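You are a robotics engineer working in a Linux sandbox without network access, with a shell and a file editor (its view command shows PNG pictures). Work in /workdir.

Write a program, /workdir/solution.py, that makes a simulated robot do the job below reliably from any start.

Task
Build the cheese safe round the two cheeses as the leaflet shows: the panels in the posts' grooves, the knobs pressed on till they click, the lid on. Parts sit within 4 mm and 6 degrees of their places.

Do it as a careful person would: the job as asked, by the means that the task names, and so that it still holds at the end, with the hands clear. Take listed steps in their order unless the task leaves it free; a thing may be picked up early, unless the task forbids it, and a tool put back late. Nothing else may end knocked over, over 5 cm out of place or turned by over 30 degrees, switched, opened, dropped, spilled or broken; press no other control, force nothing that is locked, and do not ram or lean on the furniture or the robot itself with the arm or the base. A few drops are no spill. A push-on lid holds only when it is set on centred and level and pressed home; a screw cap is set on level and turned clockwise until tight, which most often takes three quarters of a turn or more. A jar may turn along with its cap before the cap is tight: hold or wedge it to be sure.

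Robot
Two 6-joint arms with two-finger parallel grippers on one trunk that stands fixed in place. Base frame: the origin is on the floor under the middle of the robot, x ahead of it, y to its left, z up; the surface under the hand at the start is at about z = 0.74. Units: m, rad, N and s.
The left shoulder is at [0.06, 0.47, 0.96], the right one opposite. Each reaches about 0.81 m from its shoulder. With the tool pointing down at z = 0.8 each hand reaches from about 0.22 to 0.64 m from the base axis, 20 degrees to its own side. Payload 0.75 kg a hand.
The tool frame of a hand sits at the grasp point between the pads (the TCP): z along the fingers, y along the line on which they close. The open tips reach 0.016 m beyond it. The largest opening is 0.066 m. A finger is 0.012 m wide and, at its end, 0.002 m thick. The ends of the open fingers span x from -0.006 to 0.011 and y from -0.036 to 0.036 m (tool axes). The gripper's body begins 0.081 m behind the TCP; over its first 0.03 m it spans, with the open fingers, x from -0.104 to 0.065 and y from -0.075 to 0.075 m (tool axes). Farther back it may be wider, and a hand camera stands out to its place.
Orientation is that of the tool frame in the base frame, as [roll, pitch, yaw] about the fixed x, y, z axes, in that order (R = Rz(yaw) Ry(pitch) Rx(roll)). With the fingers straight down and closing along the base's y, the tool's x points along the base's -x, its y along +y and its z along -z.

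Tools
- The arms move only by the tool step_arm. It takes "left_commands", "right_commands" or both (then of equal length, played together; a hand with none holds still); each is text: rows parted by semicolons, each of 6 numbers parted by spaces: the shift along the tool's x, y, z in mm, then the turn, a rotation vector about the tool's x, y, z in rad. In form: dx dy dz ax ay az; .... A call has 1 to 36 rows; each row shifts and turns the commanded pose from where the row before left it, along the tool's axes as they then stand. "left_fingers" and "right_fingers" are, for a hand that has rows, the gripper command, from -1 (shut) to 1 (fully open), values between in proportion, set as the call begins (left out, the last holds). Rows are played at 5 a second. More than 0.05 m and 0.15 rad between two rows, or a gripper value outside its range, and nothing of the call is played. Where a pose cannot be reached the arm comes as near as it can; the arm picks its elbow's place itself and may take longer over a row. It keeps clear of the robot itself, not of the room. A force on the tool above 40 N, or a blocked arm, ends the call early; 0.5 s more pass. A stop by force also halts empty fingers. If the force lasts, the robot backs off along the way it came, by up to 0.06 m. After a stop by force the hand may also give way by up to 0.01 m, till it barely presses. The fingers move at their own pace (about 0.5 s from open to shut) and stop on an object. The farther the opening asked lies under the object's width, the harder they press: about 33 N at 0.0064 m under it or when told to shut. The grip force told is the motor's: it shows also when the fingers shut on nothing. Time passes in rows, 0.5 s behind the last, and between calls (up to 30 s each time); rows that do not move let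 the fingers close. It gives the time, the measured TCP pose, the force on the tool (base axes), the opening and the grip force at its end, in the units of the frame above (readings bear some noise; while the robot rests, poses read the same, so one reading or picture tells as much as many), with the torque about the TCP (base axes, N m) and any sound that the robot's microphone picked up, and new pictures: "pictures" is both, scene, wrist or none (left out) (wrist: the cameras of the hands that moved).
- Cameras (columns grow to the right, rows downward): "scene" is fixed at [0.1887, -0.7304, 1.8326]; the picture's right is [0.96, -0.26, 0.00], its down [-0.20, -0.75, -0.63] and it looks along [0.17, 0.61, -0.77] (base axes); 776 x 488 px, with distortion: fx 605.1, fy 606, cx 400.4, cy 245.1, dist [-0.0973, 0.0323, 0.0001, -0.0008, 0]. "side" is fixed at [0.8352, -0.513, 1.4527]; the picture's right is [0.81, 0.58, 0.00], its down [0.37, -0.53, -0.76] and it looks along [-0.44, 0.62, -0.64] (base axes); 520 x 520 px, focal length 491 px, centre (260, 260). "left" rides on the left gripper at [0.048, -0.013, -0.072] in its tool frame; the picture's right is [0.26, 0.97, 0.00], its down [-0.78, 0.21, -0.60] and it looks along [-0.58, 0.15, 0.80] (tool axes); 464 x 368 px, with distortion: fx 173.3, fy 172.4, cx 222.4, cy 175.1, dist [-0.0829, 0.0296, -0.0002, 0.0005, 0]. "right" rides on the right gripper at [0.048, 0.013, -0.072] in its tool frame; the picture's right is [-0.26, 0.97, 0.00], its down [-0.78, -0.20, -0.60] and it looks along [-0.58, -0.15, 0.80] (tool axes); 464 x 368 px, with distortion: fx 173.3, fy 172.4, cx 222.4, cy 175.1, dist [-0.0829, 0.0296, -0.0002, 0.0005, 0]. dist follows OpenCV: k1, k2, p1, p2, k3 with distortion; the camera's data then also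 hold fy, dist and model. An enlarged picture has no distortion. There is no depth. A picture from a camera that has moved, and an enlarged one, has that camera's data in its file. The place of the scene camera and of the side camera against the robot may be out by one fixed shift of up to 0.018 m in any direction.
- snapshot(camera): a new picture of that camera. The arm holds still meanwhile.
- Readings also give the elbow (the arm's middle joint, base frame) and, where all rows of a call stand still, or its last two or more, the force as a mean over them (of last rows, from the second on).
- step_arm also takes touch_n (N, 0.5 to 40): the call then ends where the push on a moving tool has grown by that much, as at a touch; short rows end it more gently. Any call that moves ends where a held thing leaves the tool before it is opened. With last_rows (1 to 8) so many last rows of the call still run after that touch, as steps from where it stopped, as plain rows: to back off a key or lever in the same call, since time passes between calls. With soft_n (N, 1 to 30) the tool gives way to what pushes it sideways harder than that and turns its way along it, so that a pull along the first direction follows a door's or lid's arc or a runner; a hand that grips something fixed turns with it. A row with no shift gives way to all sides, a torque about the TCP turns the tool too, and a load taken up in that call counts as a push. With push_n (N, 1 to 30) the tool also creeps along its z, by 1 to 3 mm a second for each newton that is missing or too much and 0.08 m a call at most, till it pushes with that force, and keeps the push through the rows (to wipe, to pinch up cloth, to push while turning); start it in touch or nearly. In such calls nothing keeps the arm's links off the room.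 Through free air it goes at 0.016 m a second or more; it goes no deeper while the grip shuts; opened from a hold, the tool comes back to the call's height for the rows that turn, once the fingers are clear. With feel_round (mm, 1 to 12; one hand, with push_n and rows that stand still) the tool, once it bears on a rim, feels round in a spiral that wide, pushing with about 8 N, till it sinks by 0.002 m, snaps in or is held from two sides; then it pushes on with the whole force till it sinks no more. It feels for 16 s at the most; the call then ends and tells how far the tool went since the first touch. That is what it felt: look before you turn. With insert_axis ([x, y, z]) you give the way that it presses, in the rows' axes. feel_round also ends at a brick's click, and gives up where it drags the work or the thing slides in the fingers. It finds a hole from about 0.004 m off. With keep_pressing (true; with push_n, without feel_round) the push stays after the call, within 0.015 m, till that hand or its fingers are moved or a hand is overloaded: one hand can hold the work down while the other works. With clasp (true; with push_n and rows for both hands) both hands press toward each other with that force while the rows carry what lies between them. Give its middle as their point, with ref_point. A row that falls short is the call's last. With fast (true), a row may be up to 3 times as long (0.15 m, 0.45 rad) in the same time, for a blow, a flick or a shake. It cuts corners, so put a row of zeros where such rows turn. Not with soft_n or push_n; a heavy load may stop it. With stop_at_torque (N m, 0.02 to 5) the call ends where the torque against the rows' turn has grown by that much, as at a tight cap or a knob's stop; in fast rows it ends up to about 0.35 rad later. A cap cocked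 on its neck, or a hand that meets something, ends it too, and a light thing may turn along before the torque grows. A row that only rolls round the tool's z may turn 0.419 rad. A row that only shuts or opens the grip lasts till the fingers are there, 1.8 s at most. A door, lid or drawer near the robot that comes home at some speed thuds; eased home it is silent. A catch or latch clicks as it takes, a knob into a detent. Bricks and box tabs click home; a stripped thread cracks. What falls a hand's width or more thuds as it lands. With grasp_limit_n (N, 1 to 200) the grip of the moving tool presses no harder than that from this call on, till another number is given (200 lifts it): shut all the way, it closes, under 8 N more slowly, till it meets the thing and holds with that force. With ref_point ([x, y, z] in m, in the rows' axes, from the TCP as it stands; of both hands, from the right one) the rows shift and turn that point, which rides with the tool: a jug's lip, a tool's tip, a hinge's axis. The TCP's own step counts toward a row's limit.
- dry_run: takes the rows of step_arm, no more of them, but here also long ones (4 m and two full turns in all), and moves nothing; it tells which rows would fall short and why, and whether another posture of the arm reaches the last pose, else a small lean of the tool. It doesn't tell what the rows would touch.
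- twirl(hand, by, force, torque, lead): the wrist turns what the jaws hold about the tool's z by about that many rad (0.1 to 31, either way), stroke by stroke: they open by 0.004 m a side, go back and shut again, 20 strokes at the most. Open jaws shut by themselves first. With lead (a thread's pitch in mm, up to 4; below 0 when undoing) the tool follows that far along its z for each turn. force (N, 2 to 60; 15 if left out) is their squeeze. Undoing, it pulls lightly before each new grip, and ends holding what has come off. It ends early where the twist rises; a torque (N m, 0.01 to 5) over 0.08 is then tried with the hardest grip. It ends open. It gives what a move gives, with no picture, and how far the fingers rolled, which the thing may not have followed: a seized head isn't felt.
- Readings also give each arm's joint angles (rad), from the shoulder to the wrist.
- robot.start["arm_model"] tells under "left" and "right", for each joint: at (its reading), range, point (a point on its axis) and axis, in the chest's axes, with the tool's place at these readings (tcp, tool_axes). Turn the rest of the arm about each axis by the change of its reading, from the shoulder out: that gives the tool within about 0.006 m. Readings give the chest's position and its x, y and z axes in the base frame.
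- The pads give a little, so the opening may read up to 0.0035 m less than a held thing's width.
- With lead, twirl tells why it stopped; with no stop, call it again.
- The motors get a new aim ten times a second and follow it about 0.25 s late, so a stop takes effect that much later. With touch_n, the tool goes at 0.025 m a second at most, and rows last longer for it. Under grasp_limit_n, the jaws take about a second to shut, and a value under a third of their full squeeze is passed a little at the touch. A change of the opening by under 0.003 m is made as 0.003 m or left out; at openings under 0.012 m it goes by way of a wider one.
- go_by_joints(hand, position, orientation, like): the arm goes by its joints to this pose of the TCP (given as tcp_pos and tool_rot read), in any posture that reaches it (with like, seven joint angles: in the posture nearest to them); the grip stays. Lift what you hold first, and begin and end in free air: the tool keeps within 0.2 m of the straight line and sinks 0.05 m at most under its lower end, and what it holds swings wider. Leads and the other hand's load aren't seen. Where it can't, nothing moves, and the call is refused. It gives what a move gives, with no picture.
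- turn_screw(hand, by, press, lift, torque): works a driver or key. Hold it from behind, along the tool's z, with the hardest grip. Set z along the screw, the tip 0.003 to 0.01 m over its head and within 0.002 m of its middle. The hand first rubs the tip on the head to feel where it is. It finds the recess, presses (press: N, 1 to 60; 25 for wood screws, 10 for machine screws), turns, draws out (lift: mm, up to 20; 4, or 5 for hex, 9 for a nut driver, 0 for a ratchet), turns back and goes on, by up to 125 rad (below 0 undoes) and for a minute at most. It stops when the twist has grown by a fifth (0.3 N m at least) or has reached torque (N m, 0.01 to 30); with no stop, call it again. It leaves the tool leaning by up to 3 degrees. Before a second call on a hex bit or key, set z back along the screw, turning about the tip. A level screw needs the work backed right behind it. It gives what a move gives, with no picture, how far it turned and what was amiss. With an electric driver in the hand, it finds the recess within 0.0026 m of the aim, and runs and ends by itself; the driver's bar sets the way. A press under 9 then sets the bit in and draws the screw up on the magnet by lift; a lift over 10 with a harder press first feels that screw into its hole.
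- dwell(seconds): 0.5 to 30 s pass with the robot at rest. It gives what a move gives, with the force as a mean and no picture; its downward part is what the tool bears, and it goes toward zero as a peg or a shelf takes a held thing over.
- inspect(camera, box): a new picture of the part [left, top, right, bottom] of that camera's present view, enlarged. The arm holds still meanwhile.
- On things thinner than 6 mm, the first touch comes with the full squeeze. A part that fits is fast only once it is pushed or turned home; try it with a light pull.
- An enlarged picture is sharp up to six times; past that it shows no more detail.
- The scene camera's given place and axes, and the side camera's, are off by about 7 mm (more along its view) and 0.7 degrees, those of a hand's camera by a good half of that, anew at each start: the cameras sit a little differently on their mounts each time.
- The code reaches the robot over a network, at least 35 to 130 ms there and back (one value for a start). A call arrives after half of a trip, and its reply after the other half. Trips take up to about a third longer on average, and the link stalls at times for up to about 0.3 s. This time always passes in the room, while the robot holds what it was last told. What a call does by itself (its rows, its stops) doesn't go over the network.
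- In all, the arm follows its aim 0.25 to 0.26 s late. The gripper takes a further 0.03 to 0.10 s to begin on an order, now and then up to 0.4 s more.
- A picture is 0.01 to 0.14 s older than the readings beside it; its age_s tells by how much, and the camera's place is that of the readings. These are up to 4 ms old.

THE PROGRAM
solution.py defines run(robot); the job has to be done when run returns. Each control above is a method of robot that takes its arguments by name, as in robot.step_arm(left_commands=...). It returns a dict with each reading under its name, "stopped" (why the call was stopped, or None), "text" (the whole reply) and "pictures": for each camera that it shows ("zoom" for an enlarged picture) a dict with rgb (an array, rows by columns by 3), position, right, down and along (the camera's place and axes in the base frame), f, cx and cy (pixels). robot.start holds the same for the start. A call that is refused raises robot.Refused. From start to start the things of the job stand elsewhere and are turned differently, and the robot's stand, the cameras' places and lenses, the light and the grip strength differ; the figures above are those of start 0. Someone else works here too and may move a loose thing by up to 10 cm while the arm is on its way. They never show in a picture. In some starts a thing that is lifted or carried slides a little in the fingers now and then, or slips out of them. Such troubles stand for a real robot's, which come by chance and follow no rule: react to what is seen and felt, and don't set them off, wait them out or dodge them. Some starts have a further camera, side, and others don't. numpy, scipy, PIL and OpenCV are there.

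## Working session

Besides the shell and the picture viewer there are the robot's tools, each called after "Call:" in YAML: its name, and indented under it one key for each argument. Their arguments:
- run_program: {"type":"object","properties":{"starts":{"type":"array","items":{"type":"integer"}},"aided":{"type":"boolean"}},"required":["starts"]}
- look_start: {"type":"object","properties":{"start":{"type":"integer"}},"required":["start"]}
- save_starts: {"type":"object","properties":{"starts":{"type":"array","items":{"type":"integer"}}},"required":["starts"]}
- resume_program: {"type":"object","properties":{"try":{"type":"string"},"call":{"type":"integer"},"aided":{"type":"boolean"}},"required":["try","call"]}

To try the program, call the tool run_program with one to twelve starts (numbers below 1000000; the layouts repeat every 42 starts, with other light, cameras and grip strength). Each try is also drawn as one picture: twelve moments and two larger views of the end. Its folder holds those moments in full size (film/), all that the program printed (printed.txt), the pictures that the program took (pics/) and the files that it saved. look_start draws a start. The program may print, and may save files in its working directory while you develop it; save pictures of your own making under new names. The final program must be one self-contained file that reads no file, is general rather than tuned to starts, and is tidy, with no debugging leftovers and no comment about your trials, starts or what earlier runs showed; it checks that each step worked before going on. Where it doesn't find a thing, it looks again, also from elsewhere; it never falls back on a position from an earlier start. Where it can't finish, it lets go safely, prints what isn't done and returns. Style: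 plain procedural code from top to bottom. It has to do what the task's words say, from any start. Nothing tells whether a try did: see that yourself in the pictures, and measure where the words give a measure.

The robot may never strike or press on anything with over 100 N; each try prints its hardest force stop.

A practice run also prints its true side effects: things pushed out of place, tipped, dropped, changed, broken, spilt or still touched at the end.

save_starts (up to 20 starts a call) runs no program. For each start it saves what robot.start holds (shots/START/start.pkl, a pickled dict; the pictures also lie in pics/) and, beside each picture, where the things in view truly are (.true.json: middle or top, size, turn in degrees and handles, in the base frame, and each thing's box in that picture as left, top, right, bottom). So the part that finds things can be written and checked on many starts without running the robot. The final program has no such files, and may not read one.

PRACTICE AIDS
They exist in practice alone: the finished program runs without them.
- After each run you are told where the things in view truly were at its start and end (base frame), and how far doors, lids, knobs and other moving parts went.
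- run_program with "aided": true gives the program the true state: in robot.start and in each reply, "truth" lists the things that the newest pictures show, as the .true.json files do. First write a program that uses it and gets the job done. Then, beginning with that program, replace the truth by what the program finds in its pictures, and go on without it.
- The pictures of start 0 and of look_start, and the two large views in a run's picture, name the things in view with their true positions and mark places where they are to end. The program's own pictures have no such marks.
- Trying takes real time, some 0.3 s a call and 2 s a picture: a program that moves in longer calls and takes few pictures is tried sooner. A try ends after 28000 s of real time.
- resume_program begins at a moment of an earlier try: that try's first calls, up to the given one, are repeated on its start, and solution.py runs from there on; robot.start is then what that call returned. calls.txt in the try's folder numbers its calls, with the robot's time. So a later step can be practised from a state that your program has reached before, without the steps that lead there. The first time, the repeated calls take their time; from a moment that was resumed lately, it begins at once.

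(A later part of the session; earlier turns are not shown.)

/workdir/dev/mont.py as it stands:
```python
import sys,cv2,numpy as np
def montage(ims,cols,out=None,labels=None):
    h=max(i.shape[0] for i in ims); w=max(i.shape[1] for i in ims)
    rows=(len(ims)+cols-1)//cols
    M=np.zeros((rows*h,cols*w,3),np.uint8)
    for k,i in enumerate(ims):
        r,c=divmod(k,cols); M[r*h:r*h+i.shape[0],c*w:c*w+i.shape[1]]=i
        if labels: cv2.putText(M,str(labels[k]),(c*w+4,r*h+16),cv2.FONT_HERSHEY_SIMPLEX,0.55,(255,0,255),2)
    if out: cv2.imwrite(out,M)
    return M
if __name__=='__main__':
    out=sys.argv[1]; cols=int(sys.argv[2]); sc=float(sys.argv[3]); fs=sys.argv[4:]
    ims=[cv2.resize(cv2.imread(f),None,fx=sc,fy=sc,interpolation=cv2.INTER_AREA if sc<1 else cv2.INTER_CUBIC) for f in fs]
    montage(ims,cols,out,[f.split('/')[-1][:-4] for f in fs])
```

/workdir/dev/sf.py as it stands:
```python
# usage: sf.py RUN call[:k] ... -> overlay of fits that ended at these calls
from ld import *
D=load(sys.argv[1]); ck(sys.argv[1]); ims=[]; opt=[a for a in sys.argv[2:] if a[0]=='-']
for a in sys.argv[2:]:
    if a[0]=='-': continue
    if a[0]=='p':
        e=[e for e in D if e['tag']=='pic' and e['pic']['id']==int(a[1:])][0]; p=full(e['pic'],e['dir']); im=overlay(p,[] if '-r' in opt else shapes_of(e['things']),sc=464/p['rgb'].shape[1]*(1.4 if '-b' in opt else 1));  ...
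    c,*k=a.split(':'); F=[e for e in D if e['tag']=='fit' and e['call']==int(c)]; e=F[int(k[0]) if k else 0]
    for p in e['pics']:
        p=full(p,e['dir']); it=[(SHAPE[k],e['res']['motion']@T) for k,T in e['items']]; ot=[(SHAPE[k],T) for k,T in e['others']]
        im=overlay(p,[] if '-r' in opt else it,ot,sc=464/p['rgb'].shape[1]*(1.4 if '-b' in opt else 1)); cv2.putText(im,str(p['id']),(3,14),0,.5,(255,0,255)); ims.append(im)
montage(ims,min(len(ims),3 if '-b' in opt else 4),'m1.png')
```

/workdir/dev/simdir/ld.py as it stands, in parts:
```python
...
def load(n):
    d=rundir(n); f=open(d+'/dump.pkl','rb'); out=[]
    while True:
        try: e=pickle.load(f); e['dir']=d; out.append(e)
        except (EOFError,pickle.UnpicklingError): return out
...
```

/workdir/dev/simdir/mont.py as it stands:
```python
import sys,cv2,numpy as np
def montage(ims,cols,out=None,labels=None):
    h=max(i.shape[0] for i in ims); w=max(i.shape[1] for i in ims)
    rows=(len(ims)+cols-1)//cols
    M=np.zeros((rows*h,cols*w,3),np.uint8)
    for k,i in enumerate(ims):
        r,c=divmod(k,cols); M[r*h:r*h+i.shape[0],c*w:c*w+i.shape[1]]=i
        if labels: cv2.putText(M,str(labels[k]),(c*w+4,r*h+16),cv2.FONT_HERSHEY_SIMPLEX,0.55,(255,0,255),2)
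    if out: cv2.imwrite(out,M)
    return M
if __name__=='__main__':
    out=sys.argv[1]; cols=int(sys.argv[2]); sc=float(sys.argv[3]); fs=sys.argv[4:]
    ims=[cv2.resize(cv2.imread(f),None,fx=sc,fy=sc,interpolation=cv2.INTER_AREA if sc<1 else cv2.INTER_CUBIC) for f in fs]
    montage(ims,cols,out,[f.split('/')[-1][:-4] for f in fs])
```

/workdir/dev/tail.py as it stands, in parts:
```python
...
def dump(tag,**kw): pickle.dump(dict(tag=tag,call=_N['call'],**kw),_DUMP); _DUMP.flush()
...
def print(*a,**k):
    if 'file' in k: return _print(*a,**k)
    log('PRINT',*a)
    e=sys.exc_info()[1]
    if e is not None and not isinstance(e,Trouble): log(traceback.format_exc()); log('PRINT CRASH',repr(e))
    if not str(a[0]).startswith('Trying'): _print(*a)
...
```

```bash
cd /workdir && cat dev/src/75_measure.py dev/tail.py dev/x_a.py; cat dev/lg.sh dev/ov.sh
```

```text
# ---------------------------------------------------------------- measuring at close range

FINE = (3, 2, 1.3, 0.8, 0.5, 0.4, 0.3)


class Moved(Trouble):
    """A thing is not where it was; it has been found again."""


def fixed_cameras():
    return [name for name in CAMERA if name not in HANDS]


def close_ups(names, things, margin=8 * MM):
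    corners = corners_of(things)
    points = np.concatenate([corners + step for step in margin * BOX_SIDES])
    return [picture for picture in (take_picture(name, points[::max(1, len(points) // 300)]) for name in names) if picture]


def set_pose(thing, T):
    """Notes a measured pose; for a held thing that also tells how it lies in the hand."""
    thing['pose'] = T
    for hand in HANDS:
        if ARM[hand]['held'] is thing:
            ARM[hand]['grip'] = inv(tool_at(hand)) @ T


def watch_table(hand):
    """Makes sure that the table still looks as it did when the hand's way was planned."""
    moved = take_stock([hand] + fixed_cameras())
    if moved:
        raise Moved('the %s has moved' % moved[0]['kind'])


def held_body(hand):
    """The held thing as a body that can slide and swing between the pads."""
    thing = ARM[hand]['held']
    swing = 0.05 if thing['kind'] in ROUND + ('lid', 'frame') else 0.02
    return shapes_of([thing]), tool_at(hand) @ PAD, [4 * MM, 1.5 * MM, 4 * MM, swing, 0.1, swing]


def locate(things, hand, pictures):
    """Measures a group of things anew, together with what the hand holds.  Searches for the group if it has moved."""
    held, best = [ARM[hand]['held']] if ARM[hand]['held'] else [], None
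    move_things(things, resting_pose(things[0]) @ inv(things[0]['pose']))
    for part, slack, widths in ((things, 3 * MM, FINE), (things[:1], 3 * MM, FINE), (things, 7 * MM, (7, 4.5) + FINE)):
        bodies = [standing_body(part, slack)] + [held_body(hand) for _ in held]
        fits = fit_bodies(bodies, pictures, shapes_of(all_but(part + held)), widths, hand)
        if best is None or outdoes(fits[0], best[0]):
            best = fits
        if best[0]['match'] > 0.6 and convincing(best[0]):
            break
    else:
        if has_moved(things, [take_picture(name) for name in [hand] + fixed_cameras()]):
            raise Moved('the %s has moved' % things[0]['kind'])
    if not convincing(best[0]):
        things[0]['lost'] = True
        raise Trouble('the %s is not where it was' % things[0]['kind'])
    move_things(things, best[0]['motion'])
    for thing, fit in zip(held, best[1:]):
        set_pose(thing, fit['motion'] @ thing['pose'])


def fit_freely(thing, pictures, hand, frame, spread, starts=()):
    """The fit of one thing from its noted pose or, if that is clearly better, from one of the other starts."""
    others, fits = shapes_of(all_but([thing])), []
    for start in [np.eye(4)] + [frame @ twist(x) @ inv(frame) for x in starts]:
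        fit = fit_edges([(SHAPE[thing['kind']], start @ thing['pose'])], pictures, frame, spread, others, FINE, hand)
        fits.append(dict(fit, pose=fit['motion'] @ start @ thing['pose']))
        if fit['match'] + fit['share'] > 1.42 and convincing(fit):
            break
    best = max([fit for fit in fits if outdoes(fit, fits[0])] or fits[:1], key=merit_of)
    if thing['kind'] in ROUND:
        best['pose'] = best['pose'] @ pose(rz(yaw_of(inv(best['pose']) @ thing['pose'])))
    return best


def measure_grip(hand, pictures):
    """Measures how the held thing lies between the pads, where it can slide and swing."""
    thing = ARM[hand]['held']
    starts = [(x * MM, 0, z * MM, 0, turn, 0) for x, z in ((0, 0), (0, 6), (5, 3), (-5, 3), (0, 12))
              for turn in (0, 0.08, -0.08, 0.2, -0.2, 0.4, -0.4)][1:]
    fit = fit_freely(thing, pictures, hand, *held_body(hand)[1:], starts)
    if not plausible(fit):
        raise Trouble('the %s is not seen in the hand' % thing['kind'])
    moved = norm(corners_of([thing]) - apply(fit['pose'], SHAPE[thing['kind']]['corners'])).max()
    set_pose(thing, fit['pose'])
    return moved


def turn_to_grooves(post, pictures):
    """Turns a post's model by quarters till its grooves lie where the pictures show them.  Gives the lead of that turn."""
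    scores = []
    for turn in turns(4):
        T, score = post['pose'] @ turn, 0
        for picture in pictures:
            X, uv, normal, tint = edge_samples([(SHAPE['post'], T)], picture, shapes_of(all_but([post])), 3000)
            local = np.abs(apply(inv(T), X))
            groove = (local[:, :2].min(1) < 6 * MM) & (local[:, :2].max(1) > 5 * MM) & (local[:, 2] > 0.07)
            if groove.sum() > 5:
                sigma = max(0.8, 0.4 * MM * picture['lens']['f'][0] / norm(T[:3, 3] + 0.11 * T[:3, 2] - picture['pose'][:3, 3]))
                found, weight = edge_candidates(picture, uv[groove], normal[groove], tint[groove], sigma)
                score += ((weight * np.exp(-0.5 * (found / sigma) ** 2)).max(1) - 0.25).sum()
        scores.append(score)
    set_pose(post, post['pose'] @ turns(4)[int(np.argmax(scores))])
    return np.diff(np.sort(scores))[-1]
# ======== development tail (not part of the final program)
import pickle, time, sys, copy, os, traceback
np.set_printoptions(linewidth=200,suppress=True,precision=1)
_LOG=open('log.txt','a'); _DUMP=open('dump.pkl','ab'); _N=dict(call=0,pic=0,t0=time.time(),truth={},depth=0)
def log(*a): print('%4d %4.0f'%(_N['call'],LINK.get('reply',{}).get('t',0)),*a,file=_LOG,flush=True)
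def dump(tag,**kw): pickle.dump(dict(tag=tag,call=_N['call'],**kw),_DUMP); _DUMP.flush()
def slim(p):
    if p is None: return None
    return dict(name=p['name'],id=p.get('id'),lens=p['lens'],pose=p['pose'],q=p['q'],robot=[T for s,T in p['robot']])
class Rec:
    def __init__(s,r): s._r=r; s.start=r.start; s.Refused=r.Refused
    def __getattr__(s,n):
        f=getattr(s._r,n)
        def g(**kw):
            try: r=f(**kw)
            except s.Refused as e: log('   ! refused',n,str(e)[:300]); raise
            _N['call']+=1
            if n=='step_arm':
                for h in HANDS:
                    if h+'_commands' in kw: _N['last']=(h,r)
            if r.get('truth'): _N['truth']=r['truth']
            extra=[l for l in r['text'].split('\n') if l and not l.startswith(('t:','left_','right_','chest','left joints','right joints','stops so far'))] if n not in('snapshot','inspect') else []
            if r.get('stopped') or extra: log('   !',n,r.get('stopped'),'|',' / '.join(extra)[:400])
            return r
        return g
def wrap(name,after=None,before=None):
    f=globals()[name]
    def g(*a,**k):
        if before: before(*a,**k)
        r=f(*a,**k)
        if after: after(r,*a,**k)
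        return r
    globals()[name]=g
def _pic(p,*a,**k):
    if p is None: return
    _N['pic']+=1; p['id']=_N['call']; cv2.imwrite('p%04d.png'%p['id'],p['rgb'][:,:,::-1],[cv2.IMWRITE_PNG_COMPRESSION,1]); dump('pic',pic=slim(p),truth=_N['truth'],things=copy.deepcopy(THINGS),width={h:ARM[h]['width'] for h in HANDS})
wrap('take_picture',_pic)
_KIND={id(v):k for k,v in SHAPE.items()}
def _fit(R,bodies,pictures,others,widths,gauge=None):
    for (items,frame,spread),r in zip(bodies,R):
        dump('fit',items=[(_KIND[id(s)],T) for s,T in items],pics=[slim(p) for p in pictures],frame=frame,spread=spread,others=[(_KIND[id(s)],T) for s,T in others],widths=widths,gauge=gauge,res=r)
        if _N.get('verbose'): log('      fit',_KIND[id(items[0][0])],len(items),[p['id'] for p in pictures],'m%.2f s%.2f c%.2f n%d'%(r['match'],r['share'],r['colour'],r['count']),untwist(inv(frame)@r['motion']@frame)*1000)
wrap('fit_bodies',_fit)
def state(): return copy.deepcopy(dict(ARM=ARM,CAMERA=CAMERA,THINGS=THINGS,ROOM=ROOM,LINK={k:v for k,v in LINK.items() if k not in('robot','reply')}))
def checkpoint(tag=''): pickle.dump(state(),open('ck%d.pkl'%_N['call'],'wb')); log('=====',tag,'cpu %.0f wall %.0f'%(time.process_time(),time.time()-_N['t0']))
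def resume(robot,folder,call):
    st=pickle.load(open('/workdir/runs/%s/ck%d.pkl'%(folder,call),'rb')); _N['call']=call
    for k in('ARM','CAMERA','ROOM','LINK'): globals()[k].update(st[k])
    THINGS[:]=st['THINGS']; LINK['robot']=Rec(robot); LINK['reply']=robot.start
def _err(h,T): return untwist(inv(T)@tool_at(h))*1000
def _gr(g): return 'tilt %.0f'%np.degrees(np.arccos(-g[2,2]))
wrap('solve_calibration',lambda r,h,s,*a:log('cal',h,len(s),'misfit %.1f'%r[1]) if len(s)>10 else 0)
wrap('base_sighting',lambda r,n,*a:r is None and log('no sight',n))
wrap('find_group',lambda r,things,*a:log('   find',things[0]['kind'],'%.2f'%r,things[0]['pose'][:3,3]*1000,'%.1f'%np.degrees(yaw_of(things[0]['pose']))))
wrap('settle',lambda r,h,T,*a,**k:log('    settle',_err(h,T)))
wrap('lower',lambda r,h,T,*a,**k:log('    lower %.1f'%(r*1000),_err(h,T),'F',np.array(LINK['reply'][h+'_contact_force'])))
wrap('approach',None,lambda h,t,g:log('  approach',h,t['kind'],t['pose'][:3,3]*1000,_gr(g)))
wrap('close_on',lambda r,h,t:log('  closed %.1f'%(ARM[h]['width']*1000),LINK['reply'][h+'_gripper_force']))
wrap('measure_grip',lambda r,h,p:log('    grip moved %.1f w %.1f'%(r*1000,ARM[h]['width']*1000)))
wrap('set_into',None,lambda h,*s:(log('  set_into',h),checkpoint('set')))
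wrap('set_down',None,lambda h,T:log('  set_down',h,T[:3,3]*1000))
wrap('check_seat',lambda r,h,t,s:log('  seated',t['kind'],untwist(inv(THINGS[0]['pose']@s)@t['pose'])*1000))
wrap('turn_to_grooves',lambda r,p,*a:log('  grooves %.1f'%r,'%.0f'%np.degrees(yaw_of(p['pose'])),p['pose'][:2,3]*1000))
wrap('slide',lambda r,h,t,g,s:log('  slid',untwist(inv(s)@root_thing(t)['pose'])*1000))
def _sent(r,h,aims,*a,**k):
    rp=LINK['reply']; dump('step',hand=h,q=ARM[h]['q'],aim=ARM[h]['aim'],F=rp[h+'_contact_force'],M=rp[h+'_wrist_torque'],w=ARM[h]['width'],t=rp['t'])
    if _N.get('press'): log('      step',tool_at(h)[:3,3]*1000,'F',np.array(rp[h+'_contact_force']),'w %.1f'%(ARM[h]['width']*1000))
wrap('send',_sent)
wrap('press_home',lambda r,h,*a:(_N.update(press=0),log('  pressed',LINK['heard'])),lambda *a:_N.update(press=1))
wrap('take_stock',lambda r,*a:r and log('  STOCK moved',[(t['kind'],t['pose'][:3,3]*1000) for t in r]))
wrap('recover',None,lambda *a:checkpoint('recover'))
wrap('find_again',lambda r,t:log('  FOUND',t['kind'],middle_of(t)*1000,'lean %.0f'%np.degrees(lean_of(t['pose'])),'askew',t['askew'],'on',t['on'] and t['on']['kind'],'TRUE',_true(t)),lambda t:log('  find_again',t['kind']))
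def _true(t):
    c=[e for e in _N['truth'] or [] if ('small hard' if t['kind']=='cheese' else t['kind']) in e['name']]
    if not c: return None
    e=min(c,key=lambda e:norm(e['centre']-middle_of(t))); return (np.array(e['centre'])*1000).tolist(),e.get('tilt')
wrap('make_out',lambda r,t,p:log('  make_out',r,p*1000,_true(t)),lambda t,p:dump('make_out',state=state(),index=[k for k,x in enumerate(THINGS) if x is t][0],point=p))
def test_drops(wanted):
    rnd=np.random.default_rng(int(os.getcwd().split('start')[-1])+int(os.getcwd().split('/')[-1][:3])*1000); plain=follow
    def dropping(hand,path,learn=True,**o):
        t=ARM[hand]['held']
        if t and sys._getframe(1).f_code.co_name=='travel' and wanted.get(t['kind'],0)>0 and not t.get('tested') and len(path)>6:
            wanted[t['kind']]-=1; t['tested']=True; k=int(rnd.integers(3,len(path)-1)); w=ARM[hand]['width']
            plain(hand,path[:k],False); log('  TESTDROP',t['kind'],t['pose'][:3,3]*1000)
            plain(hand,path[k:k+2],False,fingers=size_of(t,'opening')); rest(hand,2); rest(hand,3,fingers=0.0); ARM[hand]['stopped']='test drop'
            return False
        return plain(hand,path,learn,**o)
    globals()['follow']=dropping
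wrap('put_away',None,lambda h:log('  put_away',h))
_print=print
def print(*a,**k):
    if 'file' in k: return _print(*a,**k)
    log('PRINT',*a)
    e=sys.exc_info()[1]
    if e is not None and not isinstance(e,Trouble): log(traceback.format_exc()); log('PRINT CRASH',repr(e))
    if not str(a[0]).startswith('Trying'): _print(*a)
wrap('hand_over',None,lambda h,t,g,m:log('  hand_over',m[:3,3]*1000,_gr(g)))
wrap('fetch',None,lambda k:checkpoint(k))
def guarded(f):
    def run(robot):
        try: f(robot)
        except Exception as e: log(traceback.format_exc()); print('EXC',repr(e)[:200])
        checkpoint('end')
    return run
RES=None
_run=run
def run(robot):
    if RES:
        globals().update(set_up=lambda r:resume(robot,*RES),get_ready=lambda:0)
    _N['verbose']=True
    _run(Rec(robot)); checkpoint('end')
#!/bin/bash
# lg.sh RUN fromcall tocall [v]
awk -v a=${2:-0} -v b=${3:-99999} '($1+0>=a && $1+0<=b && $1 ~ /^[0-9]+$/) || /Error|Trouble:|Refused/' /workdir/runs/$1/log.txt | if [ -z "$4" ]; then grep -v '  fit \|  settle\| find '; else cat; fi | cut -c1-${W:-190} | sed 's/  */ /g'
#!/bin/bash
# ov.sh RUN... : overview of troubles
for r in "$@"; do for d in /workdir/runs/$r; do echo "== ${d##*/}"; grep -h "PRINT\|STOCK\|FOUND\|TESTDROP\|make_out\| ! " $d/log.txt | grep -v "heard: snap$\|test drop\|has slipped out\|PRINT.*was stopped" | sed 's/Trying again: //; s/; the commanded.*//; s/  */ /g' | awk '{k=$0; sub(/^ *[0-9]+ +[0-9]+/,"",k); if (k==l) next; l=k; print}' | cut -c1-${W:-150} | head -${N:-25}; done; done
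```

```bash
cd /workdir && W=170 bash dev/lg.sh 024_start21 195 300 | head -70; echo ......; W=170 bash dev/lg.sh 024_start21 440 560 v | head -70
```

```text
 200 340 lower 0.0 [-0.4 0.8 -0.5 -1.6 -1.1 0.1] F [2.8 1.5 3.6]
 202 343 closed 3.7 29.4
 207 346 grip moved 3.5 w 3.7
 207 346 set_into left
 207 346 ===== set cpu 41 wall 311
 213 362 grip moved 3.7 w 3.4
 217 366 ! step_arm None | left hand out of reach, approached as far as the arm can: row 1 (row 1: joint 2 at its end (1 is at the shoulder); short by 0.006 m and 0.0
 224 370 grip moved 1.2 w 3.7
 231 378 lower 4.2 [ 3.8 -0.9 -1.7 -1.4 -2.6 -21.7] F [-19.2 12. 6.4]
 241 385 grip moved 2.0 w 3.4
 249 394 lower 0.0 [ 3.6 -2.6 -0.5 2.1 3. -6.6] F [-19.9 10.7 5. ]
 257 399 seated saucer [-1.2 1.5 -0. 0. -0. 0. ]
 257 399 approach left frame [594.3 324.3 740.1] tilt 0
 274 446 lower 0.0 [ 0.5 0.3 1.7 -2.3 5.8 -1.9] F [ 3.5 -0.9 5.3]
 281 455 PRINT Trying again: the grip on the frame failed.
 281 455 ===== recover cpu 433 wall 843
 285 455 approach left frame [594.4 324.9 739.7] tilt 0
......
 441 700 fit base 3 [439, 440, 441] m0.74 s0.79 c0.86 n1498 [ 1.3 2.2 0.3 -0.5 -0.8 0.3]
 441 700 slid [-0. -1.9 0.3 -0.8 0.4 4.1]
 441 700 approach left base [569.9 460.9 740.3] tilt 0
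 447 706 fit base 3 [445] m0.83 s0.87 c0.84 n478 [ 1. -0.3 -0. -0.1 -0.3 1. ]
 447 706 fit frame 1 [447] m0.91 s0.91 c0.99 n295 [-0.2 0.6 -0. -0.1 0. 2.6]
 447 706 fit lid 1 [447] m0.85 s0.86 c0.99 n187 [-0.5 0.4 -0.8 -0.1 -0.3 -2.9]
 447 706 fit panel_rack 5 [447] m0.84 s0.84 c0.86 n666 [-0.5 0.8 -0.1 -0.1 -0.2 0.5]
 447 706 fit post_rack 5 [447] m0.81 s0.84 c0.94 n300 [ 0.3 0.4 -0.1 -0.4 0.5 8.7]
 447 706 fit cheese 1 [447] m0.92 s0.92 c0.99 n40 [ 0. 0.1 0.1 0. -0. 0. ]
 447 706 fit cheese 1 [447] m0.92 s0.92 c1.00 n40 [ 0.2 0.3 -0. 0.1 -0. -0. ]
 447 706 fit knob 1 [447] m0.85 s0.86 c1.00 n35 [-0.8 0.2 -0.1 0. 0. 0. ]
 447 706 fit knob 1 [446] m0.88 s0.89 c1.00 n36 [-0.3 0.4 -0.2 0.1 -0. 0. ]
 447 706 fit knob 1 [446] m0.87 s0.89 c1.00 n34 [-0.3 0.6 -0. 0. -0. 0. ]
 447 706 fit knob 1 [447] m0.85 s0.88 c1.00 n39 [ 0.1 0.8 -0.2 0.1 0.1 0. ]
 449 706 fit base 3 [448, 449] m0.68 s0.78 c0.84 n719 [ 0.8 -0. 0.2 0.3 -2.2 0.2]
 450 709 settle [-0.4 -0.4 -0.3 4. -0.5 -1.2]
 452 710 fit base 3 [452] m0.64 s0.77 c0.82 n612 [-0.2 0. -0.4 -0.3 -0.6 0.7]
 454 713 lower 0.0 [ 0.4 -1.1 -3.7 3.8 -1. 1.3] F [-0.7 0.4 9.5]
 457 716 settle [-1. 1.6 0.7 -6.3 3. -2.1]
 459 718 closed 22.8 29.9
 467 727 fit base 3 [465, 466, 467] m0.77 s0.81 c0.87 n1603 [-3.7 0.9 0.3 -0.7 -1.1 3.9]
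 467 727 slid [-0.5 1.5 0.3 -1.2 0.7 -3.1]
 467 727 approach left knob [407.3 46.5 739.1] tilt 0
 474 743 fit base 3 [474] m0.75 s0.82 c0.86 n309 [-0.7 -0.2 -0.4 -0.3 -0.1 -2.4]
 474 743 fit frame 1 [474] m0.90 s0.91 c0.98 n295 [-0.2 0.6 -0.1 -0.1 -0.1 2.3]
 474 743 fit lid 1 [474] m0.86 s0.87 c0.98 n187 [-0.5 0.4 -0.9 -0.1 -0.3 -2.2]
 474 743 fit panel_rack 5 [474] m0.83 s0.83 c0.86 n663 [-0.6 0.9 -0.2 -0.1 -0.1 1.1]
 474 743 fit post_rack 5 [474] m0.82 s0.84 c0.91 n202 [ 0.2 0.4 -0.3 0. 0.5 6.9]
 474 743 fit cheese 1 [474] m0.92 s0.92 c0.98 n40 [ 0.1 0.1 0.1 0. -0. 0. ]
 474 743 fit cheese 1 [474] m0.92 s0.92 c1.00 n40 [ 0.1 0.2 -0.1 0.1 -0. -0. ]
 474 743 fit knob 1 [472] m0.92 s0.92 c1.00 n40 [-0.2 0.1 -1.8 0.1 -0.1 -0. ]
 474 743 fit knob 1 [473] m0.88 s0.89 c1.00 n36 [-0.3 0.4 -0.2 0.1 -0. 0. ]
 474 743 fit knob 1 [472] m0.91 s0.91 c1.00 n40 [-0.6 0.5 -2.3 0.1 0. -0. ]
 474 743 fit knob 1 [474] m0.86 s0.88 c1.00 n39 [ 0.2 0.8 -0.2 0.1 0.1 0. ]
 475 743 fit knob 1 [475] m0.92 s0.93 c0.98 n172 [-0.7 -0.1 -0.7 0.1 -0.2 -0. ]
 476 745 settle [-0.3 0.2 1. -3.1 -0.2 -0.4]
 478 746 fit knob 1 [478] m0.92 s0.93 c0.91 n187 [ 0.1 0.2 -0.8 0.1 -0.2 -0. ]
 480 749 lower 0.0 [-0.1 -0.3 0.6 -0.9 -0.8 -0. ] F [ 1.9 -4. 3.7]
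 480 749 settle [-0.1 -0.3 0.6 -0.9 -0.8 -0. ]
 482 751 closed 20.1 30.1
 487 754 fit knob 1 [485, 486, 487] m0.93 s0.93 c0.99 n140 [ -0.4 0.6 -5.6 -7.5 -29.4 1.4]
 487 754 grip moved 6.0 w 17.3
 487 754 set_down left [536. 284. 740.]
 487 754 PRINT Trying again: the knob cannot be set down with this grip.
 487 754 ===== recover cpu 897 wall 1547
 492 755 fit base 3 [492] m0.76 s0.82 c0.86 n311 [-0.8 -0.2 -0.4 -0.3 -0.2 -0.1]
 492 755 fit frame 1 [492] m0.90 s0.91 c0.98 n295 [-0.1 0.7 -0. 0. -0. 1.7]
 492 755 fit lid 1 [492] m0.87 s0.87 c0.98 n187 [-0.5 0.4 -0.9 -0.1 -0.3 -3. ]
 492 755 fit panel_rack 5 [492] m0.83 s0.84 c0.86 n663 [-0.5 0.9 -0.1 -0.1 -0.1 0.5]
 492 755 fit post_rack 5 [492] m0.79 s0.83 c0.92 n208 [ 0. 0.4 0.1 -0.2 0.2 4.4]
 492 755 fit cheese 1 [492] m0.92 s0.92 c0.98 n40 [ 0.1 0. 0.1 0. -0.1 0. ]
 492 755 fit cheese 1 [492] m0.92 s0.92 c1.00 n40 [ 0.3 0.3 -0. 0.1 -0. -0. ]
 492 755 fit knob 1 [489] m0.88 s0.89 c1.00 n36 [-0.4 0.3 -0.3 0.1 -0. 0. ]
 492 755 fit knob 1 [491] m0.91 s0.92 c1.00 n40 [-0.4 0.5 -2.4 0.1 0. -0. ]
 492 755 fit knob 1 [492] m0.85 s0.87 c1.00 n39 [ 0.2 0.8 -0.2 0.1 0.1 0. ]
 492 755 put_away left
 492 755 PRINT Trying again: there is no room to set the knob down.
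 492 755 ===== recover cpu 905 wall 1558
 497 764 fit base 3 [497] m0.76 s0.83 c0.86 n309 [-0.7 -0.2 -0.4 -0.2 -0.1 -1.6]
 497 764 fit frame 1 [497] m0.91 s0.91 c0.98 n295 [-0.2 0.7 -0.1 -0. -0. 1.6]
 497 764 fit lid 1 [497] m0.86 s0.87 c0.99 n187 [-0.6 0.5 -1. -0.1 -0.4 -0.4]
 497 764 fit panel_rack 5 [497] m0.83 s0.83 c0.86 n666 [-0.5 0.8 -0.1 -0.1 -0.2 0.1]
 497 764 fit post_rack 5 [497] m0.80 s0.84 c0.93 n206 [ 0.1 0.4 -0. 0.1 0.3 4.4]
 497 764 fit cheese 1 [497] m0.92 s0.92 c0.99 n40 [ 0.1 0.1 0.1 0. -0. 0. ]
 497 764 fit cheese 1 [497] m0.92 s0.92 c0.99 n40 [ 0.1 0.3 -0. 0.1 -0. -0. ]
 497 764 fit knob 1 [494] m0.87 s0.89 c1.00 n36 [-0.3 0.3 -0.2 0.1 -0. 0. ]
 497 764 fit knob 1 [496] m0.91 s0.91 c1.00 n40 [-0.5 0.6 -2.5 0.1 0. -0. ]
 497 764 fit knob 1 [497] m0.84 s0.87 c1.00 n39 [ 0.1 0.8 -0.2 0.1 0.1 0. ]
 497 764 put_away left
 497 764 PRINT Trying again: there is no room to set the knob down.
```

```bash
cd /workdir && W=400 bash dev/lg.sh 024_start21 215 220 ; W=170 bash dev/lg.sh 024_start21 257 310 v | grep -v "fit knob\|fit cheese\|rack\|fit lid"; cd dev && python sf.py 024_start21 p0475 p0478 p0485 p0486 p0487 p0272 -r 2>&1 | tail -3
```

```text
 217 366 ! step_arm None | left hand out of reach, approached as far as the arm can: row 1 (row 1: joint 2 at its end (1 is at the shoulder); short by 0.006 m and 0.017 rad)
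 257 399 fit base 3 [254, 255, 256, 257] m0.74 s0.78 c0.77 n2109 [-3.4 1.4 0. -1.2 0.1 9. ]
 257 399 fit saucer 1 [254, 255, 256] m0.78 s0.80 c0.88 n971 [-1.2 1.5 1. 10.8 0.7 -2.6]
 257 399 seated saucer [-1.2 1.5 -0. 0. -0. 0. ]
 257 399 approach left frame [594.3 324.3 740.1] tilt 0
 263 435 fit base 3 [263] m0.81 s0.82 c0.84 n499 [-0.3 0.4 0. -0.1 0.2 2.7]
 263 435 fit frame 1 [261] m0.91 s0.91 c1.00 n397 [ 0.1 0.2 -0.6 -0.2 0.2 1.3]
 264 435 fit frame 1 [264] m0.91 s0.91 c1.00 n563 [ 0.2 0.4 -0.3 -0.6 0.2 1.8]
 270 442 settle [ 2. 1. 2.8 -5.3 13.8 0.5]
 272 443 fit frame 1 [272] m0.91 s0.91 c0.99 n436 [ 0. 0.2 -0.3 -0.5 0.3 -2. ]
 274 446 lower 0.0 [ 0.5 0.3 1.7 -2.3 5.8 -1.9] F [ 3.5 -0.9 5.3]
 277 449 settle [-11.1 -3.9 -11.8 13.5 -38.9 6.2]
 281 455 PRINT Trying again: the grip on the frame failed.
 281 455 ===== recover cpu 433 wall 843
 285 455 fit base 3 [285] m0.81 s0.82 c0.84 n498 [-0.4 0.4 -0. -0.1 0.2 3. ]
 285 455 fit frame 1 [284] m0.92 s0.91 c1.00 n337 [-0.1 -0.2 -0.2 0. 0.1 1.1]
 285 455 approach left frame [594.4 324.9 739.7] tilt 0
 291 494 fit base 3 [289] m0.83 s0.83 c0.72 n151 [ 0.8 0.3 -0.1 -0. -0.5 -1.9]
 291 494 fit frame 1 [289] m0.91 s0.92 c0.99 n231 [ 0.6 -0.1 -0.1 -0.6 -0.1 0.7]
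 292 494 fit frame 1 [292] m0.90 s0.90 c0.98 n351 [ 0.5 -0.2 -0.2 -1.5 -0.2 0.7]
 298 501 settle [ 2.1 0.2 -0.5 -0.9 9.2 -0.2]
 300 502 fit frame 1 [300] m0.85 s0.90 c0.98 n307 [-0. 0. 0. -1.3 -0.1 0. ]
 302 505 lower 0.0 [ 0.2 -0.4 1.4 1.5 1. 0.1] F [ 3.7 -1. 3.5]
 302 505 settle [ 0.2 -0.4 1.4 1.5 1. 0.1]
 304 508 closed 29.2 30.2
 309 510 fit frame 1 [307, 308, 309] m0.89 s0.90 c0.99 n1220 [ 0.1 -0.5 0.3 -3.3 15.8 -2.3]
 309 510 grip moved 2.5 w 29.2
 309 510 set_down left [380. 480. 740.]
```

```bash
cd /workdir/dev && cat ld.py | head -50; python - <<'E'
import pickle,numpy as np
np.set_printoptions(precision=3,suppress=True,linewidth=200)
st=pickle.load(open('/workdir/shots/0/start.pkl','rb'))
for j in st['arm_model']['left']['joints'] if isinstance(st['arm_model']['left'],dict) and 'joints' in st['arm_model']['left'] else [st['arm_model']['left']]: print(j)
f=open('/workdir/runs/024_start21/dump.pkl','rb')
while True:
    try: d=pickle.load(f)
    except EOFError: break
    if d['tag']=='step' and (208<=d['call']<=250 or 264<=d['call']<=281): print(d['call'],d['q'],(d['aim']-d['q'])*1000,d['F'],d['w'])
E
```

```text
import sys,pickle,glob,copy,cv2,numpy as np,time
sys.path.insert(0,'/workdir/dev')
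import sol
from sol import *
from mont import montage
np.set_printoptions(linewidth=200,suppress=True,precision=2)
def rundir(n): return sorted(glob.glob('/workdir/runs/%s'%n if '_start' in n else '/workdir/runs/*_start%s'%n))[-1]
def load(n):
    d=rundir(n); f=open(d+'/dump.pkl','rb'); out=[]
    while True:
        try: e=pickle.load(f); e['dir']=d; out.append(e)
        except (EOFError,pickle.UnpicklingError): return out
def restore(st):
    st=copy.deepcopy(st)
    for k in ('ARM','CAMERA','ROOM'): getattr(sol,k).clear(); getattr(sol,k).update(st[k])
    sol.THINGS[:]=st['THINGS']
def full(p,d):
    p=dict(p); p['rgb']=cv2.imread('%s/p%04d.png'%(d,p['id']))[:,:,::-1].copy(); p['blurred']={}
    p['robot']=list(zip([FINGER,FINGER,PALM,FOREARM,UPPER_ARM]*2,p['robot'])); return p
def overlay(p,items,others=(),sc=1,im=None,col=(255,255,0)):
    im=cv2.resize(p['rgb'][:,:,::-1],None,fx=sc,fy=sc,interpolation=cv2.INTER_CUBIC).copy() if im is None else im
    if items:
        X,uv,n,t=edge_samples(list(items),p,list(others),3000)
        for u in (uv+.5)*sc-.5: cv2.circle(im,(int(round(u[0]*16)),int(round(u[1]*16))),9,col,-1,cv2.LINE_AA,4)
    return im
def wire(p,shape,T,im,sc=1,col=(0,255,255)):
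    for u in (pixels(p['lens'],apply(inv(p['pose'])@T,shape['points']))+.5)*sc-.5:
        if abs(u).max()<5000: cv2.circle(im,(int(round(u[0]*16)),int(round(u[1]*16))),9,col,-1,cv2.LINE_AA,4)
def ck(run,call=None):
    fs=sorted(glob.glob(rundir(run)+'/ck*.pkl'),key=lambda f:int(f.split('ck')[-1][:-4])); st=pickle.load(open(rundir(run)+'/ck%d.pkl'%call if call else fs[-1],'rb')); restore(st); LINK.update(st['LINK']); return st
{'at': [0.38223, 0.28519, 0.0, 1.43518, -0.00052, 1.43449, 0.37978], 'range': [[-3.05433, 3.05433], [-1.81514, 1.22173], [0.0, 0.0], [0.03491, 3.10669], [-3.05433, 3.05433], [-1.8326, 2.19911], [-3.05433, 3.05433]], 'point': [[0.06, 0.47, -0.0481], [0.06, 0.47, 0.0], [0.06, 0.47, 0.0], [0.1913, 0.4172, 0.2711], [0.3748, 0.3434, 0.2414], [0.4666, 0.3065, 0.2265], [0.4653, 0.3071, 0.1217]], 'axis': [[0.0, 0.0, -1.0], [0.3731, 0.9278, 0.0], [0.0, 0.0, 0.0], [0.3731, 0.9278, 0.0], [-0.9175, 0.3689, 0.1489], [0.3732, 0.9278, 0.0006], [0.012, -0.0055, 0.9999]], 'slides': [False, False, False, False, False, False, False], 'tcp': [0.4642, 0.3076, 0.0267], 'tool_axes': [[-0.9999, 0.0017, 0.0112], [0.0018, 1.0, 0.0054], [-0.0112, 0.0055, -0.9999]]}
209 [ 0.525  1.101  0.696  0.618  1.127 -0.695] [  1.533 -15.394   0.268  12.784 -13.531  -5.36 ] [-10.1, 6.1, 3.0] 0.0034
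210 [ 0.525  1.101  0.696  0.62   1.127 -0.695] [  1.79  -15.541   0.172  11.393 -13.533  -5.113] [-10.0, 5.9, 1.7] 0.0034
215 [ 0.536  1.212  0.52   0.566  1.218 -0.603] [  2.145  16.712 -43.696  -3.779  18.251  10.878] [-26.4, 16.2, 4.6] 0.0034
216 [ 0.536  1.217  0.55   0.565  1.199 -0.611] [   1.785   41.094 -106.941   -7.116   53.964   27.113] [9.5, -3.9, 2.8] 0.0034
217 [ 0.536  1.217  0.55   0.565  1.199 -0.611] [   1.785   65.475 -170.186  -10.454   89.677   43.348] [9.1, -4.9, 3.0] 0.0034
218 [ 0.536  1.213  0.525  0.566  1.225 -0.605] [   1.943   93.598 -207.905  -14.106   99.833   54.379] [-25.9, 15.4, 5.7] 0.0034
219 [ 0.536  1.213  0.534  0.564  1.215 -0.611] [   2.147  121.499 -254.601  -16.481  119.078   70.683] [-28.6, 17.0, 5.4] 0.0034
220 [ 0.538  1.217  0.55   0.562  1.199 -0.606] [  -0.035  145.842 -317.645  -16.646  155.148   82.076] [6.7, -3.0, 4.7] 0.0034
221 [ 0.538  1.216  0.552  0.562  1.197 -0.606] [  -0.087  146.174 -319.405  -16.682  157.085   82.256] [6.7, -3.4, 4.1] 0.0037
226 [ 0.538  1.163  0.667  0.572  1.124 -0.643] [ -1.064 -14.764 -97.363  -0.049  50.666  19.459] [24.1, -15.2, -7.4] 0.0034
227 [ 0.538  1.159  0.618  0.574  1.155 -0.648] [  -1.917   32.232 -142.671   -4.55    71.345   41.572] [-13.8, 8.8, -0.8] 0.0034
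228 [ 0.538  1.183  0.576  0.571  1.176 -0.627] [  -2.564   48.785 -145.872   -6.267   71.457   42.513] [-21.3, 12.1, 2.3] 0.0034
229 [ 0.538  1.204  0.562  0.572  1.183 -0.621] [  -2.602   44.191 -134.932   -8.721   64.427   37.939] [-19.3, 11.7, 2.9] 0.0034
230 [ 0.537  1.161  0.67   0.57   1.124 -0.649] [  -2.182  -11.018 -102.326   -8.784   52.728   26.885] [23.4, -14.2, -6.1] 0.0034
231 [ 0.534  1.178  0.644  0.581  1.133 -0.635] [   0.91    34.107 -103.78    -6.789   51.466   23.349] [-19.2, 12.0, 6.4] 0.0034
232 [ 0.534  1.175  0.652  0.585  1.128 -0.633] [   5.574   22.336 -108.911  -16.958   66.659   28.864] [-1.3, 2.4, 3.3] 0.0034
233 [ 0.54   1.177  0.603  0.562  1.176 -0.63 ] [   2.147   45.257 -138.431   -9.613   66.655   33.067] [-20.7, 13.1, 2.2] 0.0034
234 [ 0.54   1.196  0.579  0.576  1.175 -0.63 ] [  -1.97    48.626 -144.257   -5.464   67.391   37.29 ] [-19.7, 11.4, 3.2] 0.0034
235 [ 0.539  1.198  0.576  0.569  1.175 -0.628] [  -4.028   50.66  -147.582   -5.033   67.917   39.589] [-18.5, 12.0, 3.5] 0.0034
236 [ 0.537  1.211  0.551  0.569  1.184 -0.618] [  -4.119   39.682 -125.95    -4.872   59.921   31.829] [-20.2, 12.5, 1.9] 0.0034
237 [ 0.536  1.168  0.657  0.572  1.134 -0.644] [ -2.837 -15.583 -91.26   -8.     45.947  24.826] [22.6, -14.3, -5.8] 0.0034
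238 [ 0.536  1.165  0.663  0.572  1.131 -0.646] [ -2.878 -12.555 -97.415  -8.195  48.501  26.716] [22.9, -13.4, -5.5] 0.0034
243 [ 0.54   1.168  0.579  0.536  1.206 -0.585] [   1.713   43.284 -135.125   -7.614   65.616   36.997] [-20.8, 12.6, 1.7] 0.0034
244 [ 0.541  1.171  0.627  0.536  1.185 -0.586] [   2.232   41.128 -127.717   -7.369   67.038   36.748] [-7.8, 4.7, 2.7] 0.0034
245 [ 0.542  1.204  0.553  0.536  1.223 -0.571] [   1.264   46.723 -139.639   -0.055   67.49    33.042] [-20.0, 12.8, 3.0] 0.0034
246 [ 0.543  1.206  0.552  0.536  1.223 -0.597] [   0.291   50.804 -150.441    0.704   67.32    30.802] [-18.4, 12.2, 3.1] 0.0034
247 [ 0.543  1.206  0.552  0.541  1.215 -0.592] [  -1.397   55.029 -160.698   -4.305   75.86    48.025] [-5.1, 3.7, 2.5] 0.0034
248 [ 0.541  1.195  0.6    0.546  1.189 -0.579] [  -0.008   26.939 -106.564  -14.539   61.774   32.558] [15.5, -9.6, 2.1] 0.0034
249 [ 0.541  1.191  0.607  0.545  1.187 -0.592] [  -0.207   38.338 -114.666  -11.82    59.102   20.677] [-19.9, 10.7, 5.0] 0.0034
250 [ 0.541  1.191  0.607  0.545  1.187 -0.592] [  -0.207   38.338 -114.666  -11.82    59.102   20.677] [-19.8, 10.8, 4.6] 0.0034
265 [0.413 1.027 0.841 0.019 1.26  0.365] [-2.21  -6.508  3.125  1.118 -8.629 -6.303] [4.0, -2.4, 4.2] 0.0462
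266 [0.412 1.022 0.862 0.019 1.239 0.346] [ -2.719 -50.738  -5.583   2.057  -1.338  -4.749] [19.4, -9.5, -5.1] 0.0462
267 [0.412 1.019 0.815 0.021 1.283 0.367] [ -2.171 -55.284  -6.993   1.187  -4.924   7.06 ] [-0.7, -0.7, -6.6] 0.0462
268 [0.411 1.009 0.848 0.021 1.246 0.356] [ -1.059 -50.152  -1.775  -5.51   -4.028  -1.269] [19.2, -9.1, -3.7] 0.0462
269 [0.412 1.023 0.853 0.014 1.272 0.348] [ 0.841 -6.508 -1.359  0.292  3.685 -1.296] [-3.5, 1.9, 3.0] 0.0462
270 [0.412 1.023 0.846 0.019 1.26  0.347] [  0.844 -54.231   5.353   1.598 -12.489  -0.892] [-4.0, 1.5, -4.5] 0.0462
271 [0.412 1.023 0.846 0.019 1.26  0.347] [  0.778 -54.278   5.505   1.574 -12.354  -0.908] [-3.6, 1.2, -4.7] 0.0462
273 [0.412 1.043 0.85  0.019 1.229 0.348] [  0.768 -13.625  14.34    1.499 -13.819   0.767] [3.9, -1.0, 3.5] 0.0462
274 [0.412 1.056 0.852 0.019 1.213 0.348] [ 0.832 -5.373  3.165  1.529 -9.892  0.385] [3.5, -0.9, 5.3] 0.0462
275 [0.412 1.054 0.857 0.019 1.203 0.346] [  0.534 -49.649   5.46    1.91   -7.114  -0.45 ] [18.5, -8.6, -2.0] 0.0462
276 [0.412 1.051 0.862 0.019 1.227 0.349] [  0.609 -50.413   2.77    2.913   5.463  -4.127] [19.0, -8.8, -4.1] 0.0466
277 [0.412 1.049 0.82  0.022 1.204 0.339] [  0.335 -48.689  -4.246   0.419  -1.246   2.454] [14.0, -5.4, -4.3] 0.0462
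278 [0.412 1.049 0.82  0.022 1.203 0.339] [  0.416 -48.701  -4.268   0.532  -0.263   2.476] [0.1, -0.4, -3.5] 0.0
279 [0.412 1.049 0.82  0.022 1.203 0.339] [  0.416 -48.701  -4.268   0.532  -0.263   2.476] [-0.6, -0.7, -4.6] 0.0
280 [0.412 1.049 0.82  0.022 1.203 0.339] [  0.416 -48.701  -4.268   0.532  -0.263   2.476] [1.9, 0.0, -3.3] 0.0456
281 [0.412 0.977 0.777 0.021 1.319 0.339] [  0.719 -56.538  -9.564   2.036   1.294   2.06 ] [1.0, 0.6, -5.5] 0.0456
```

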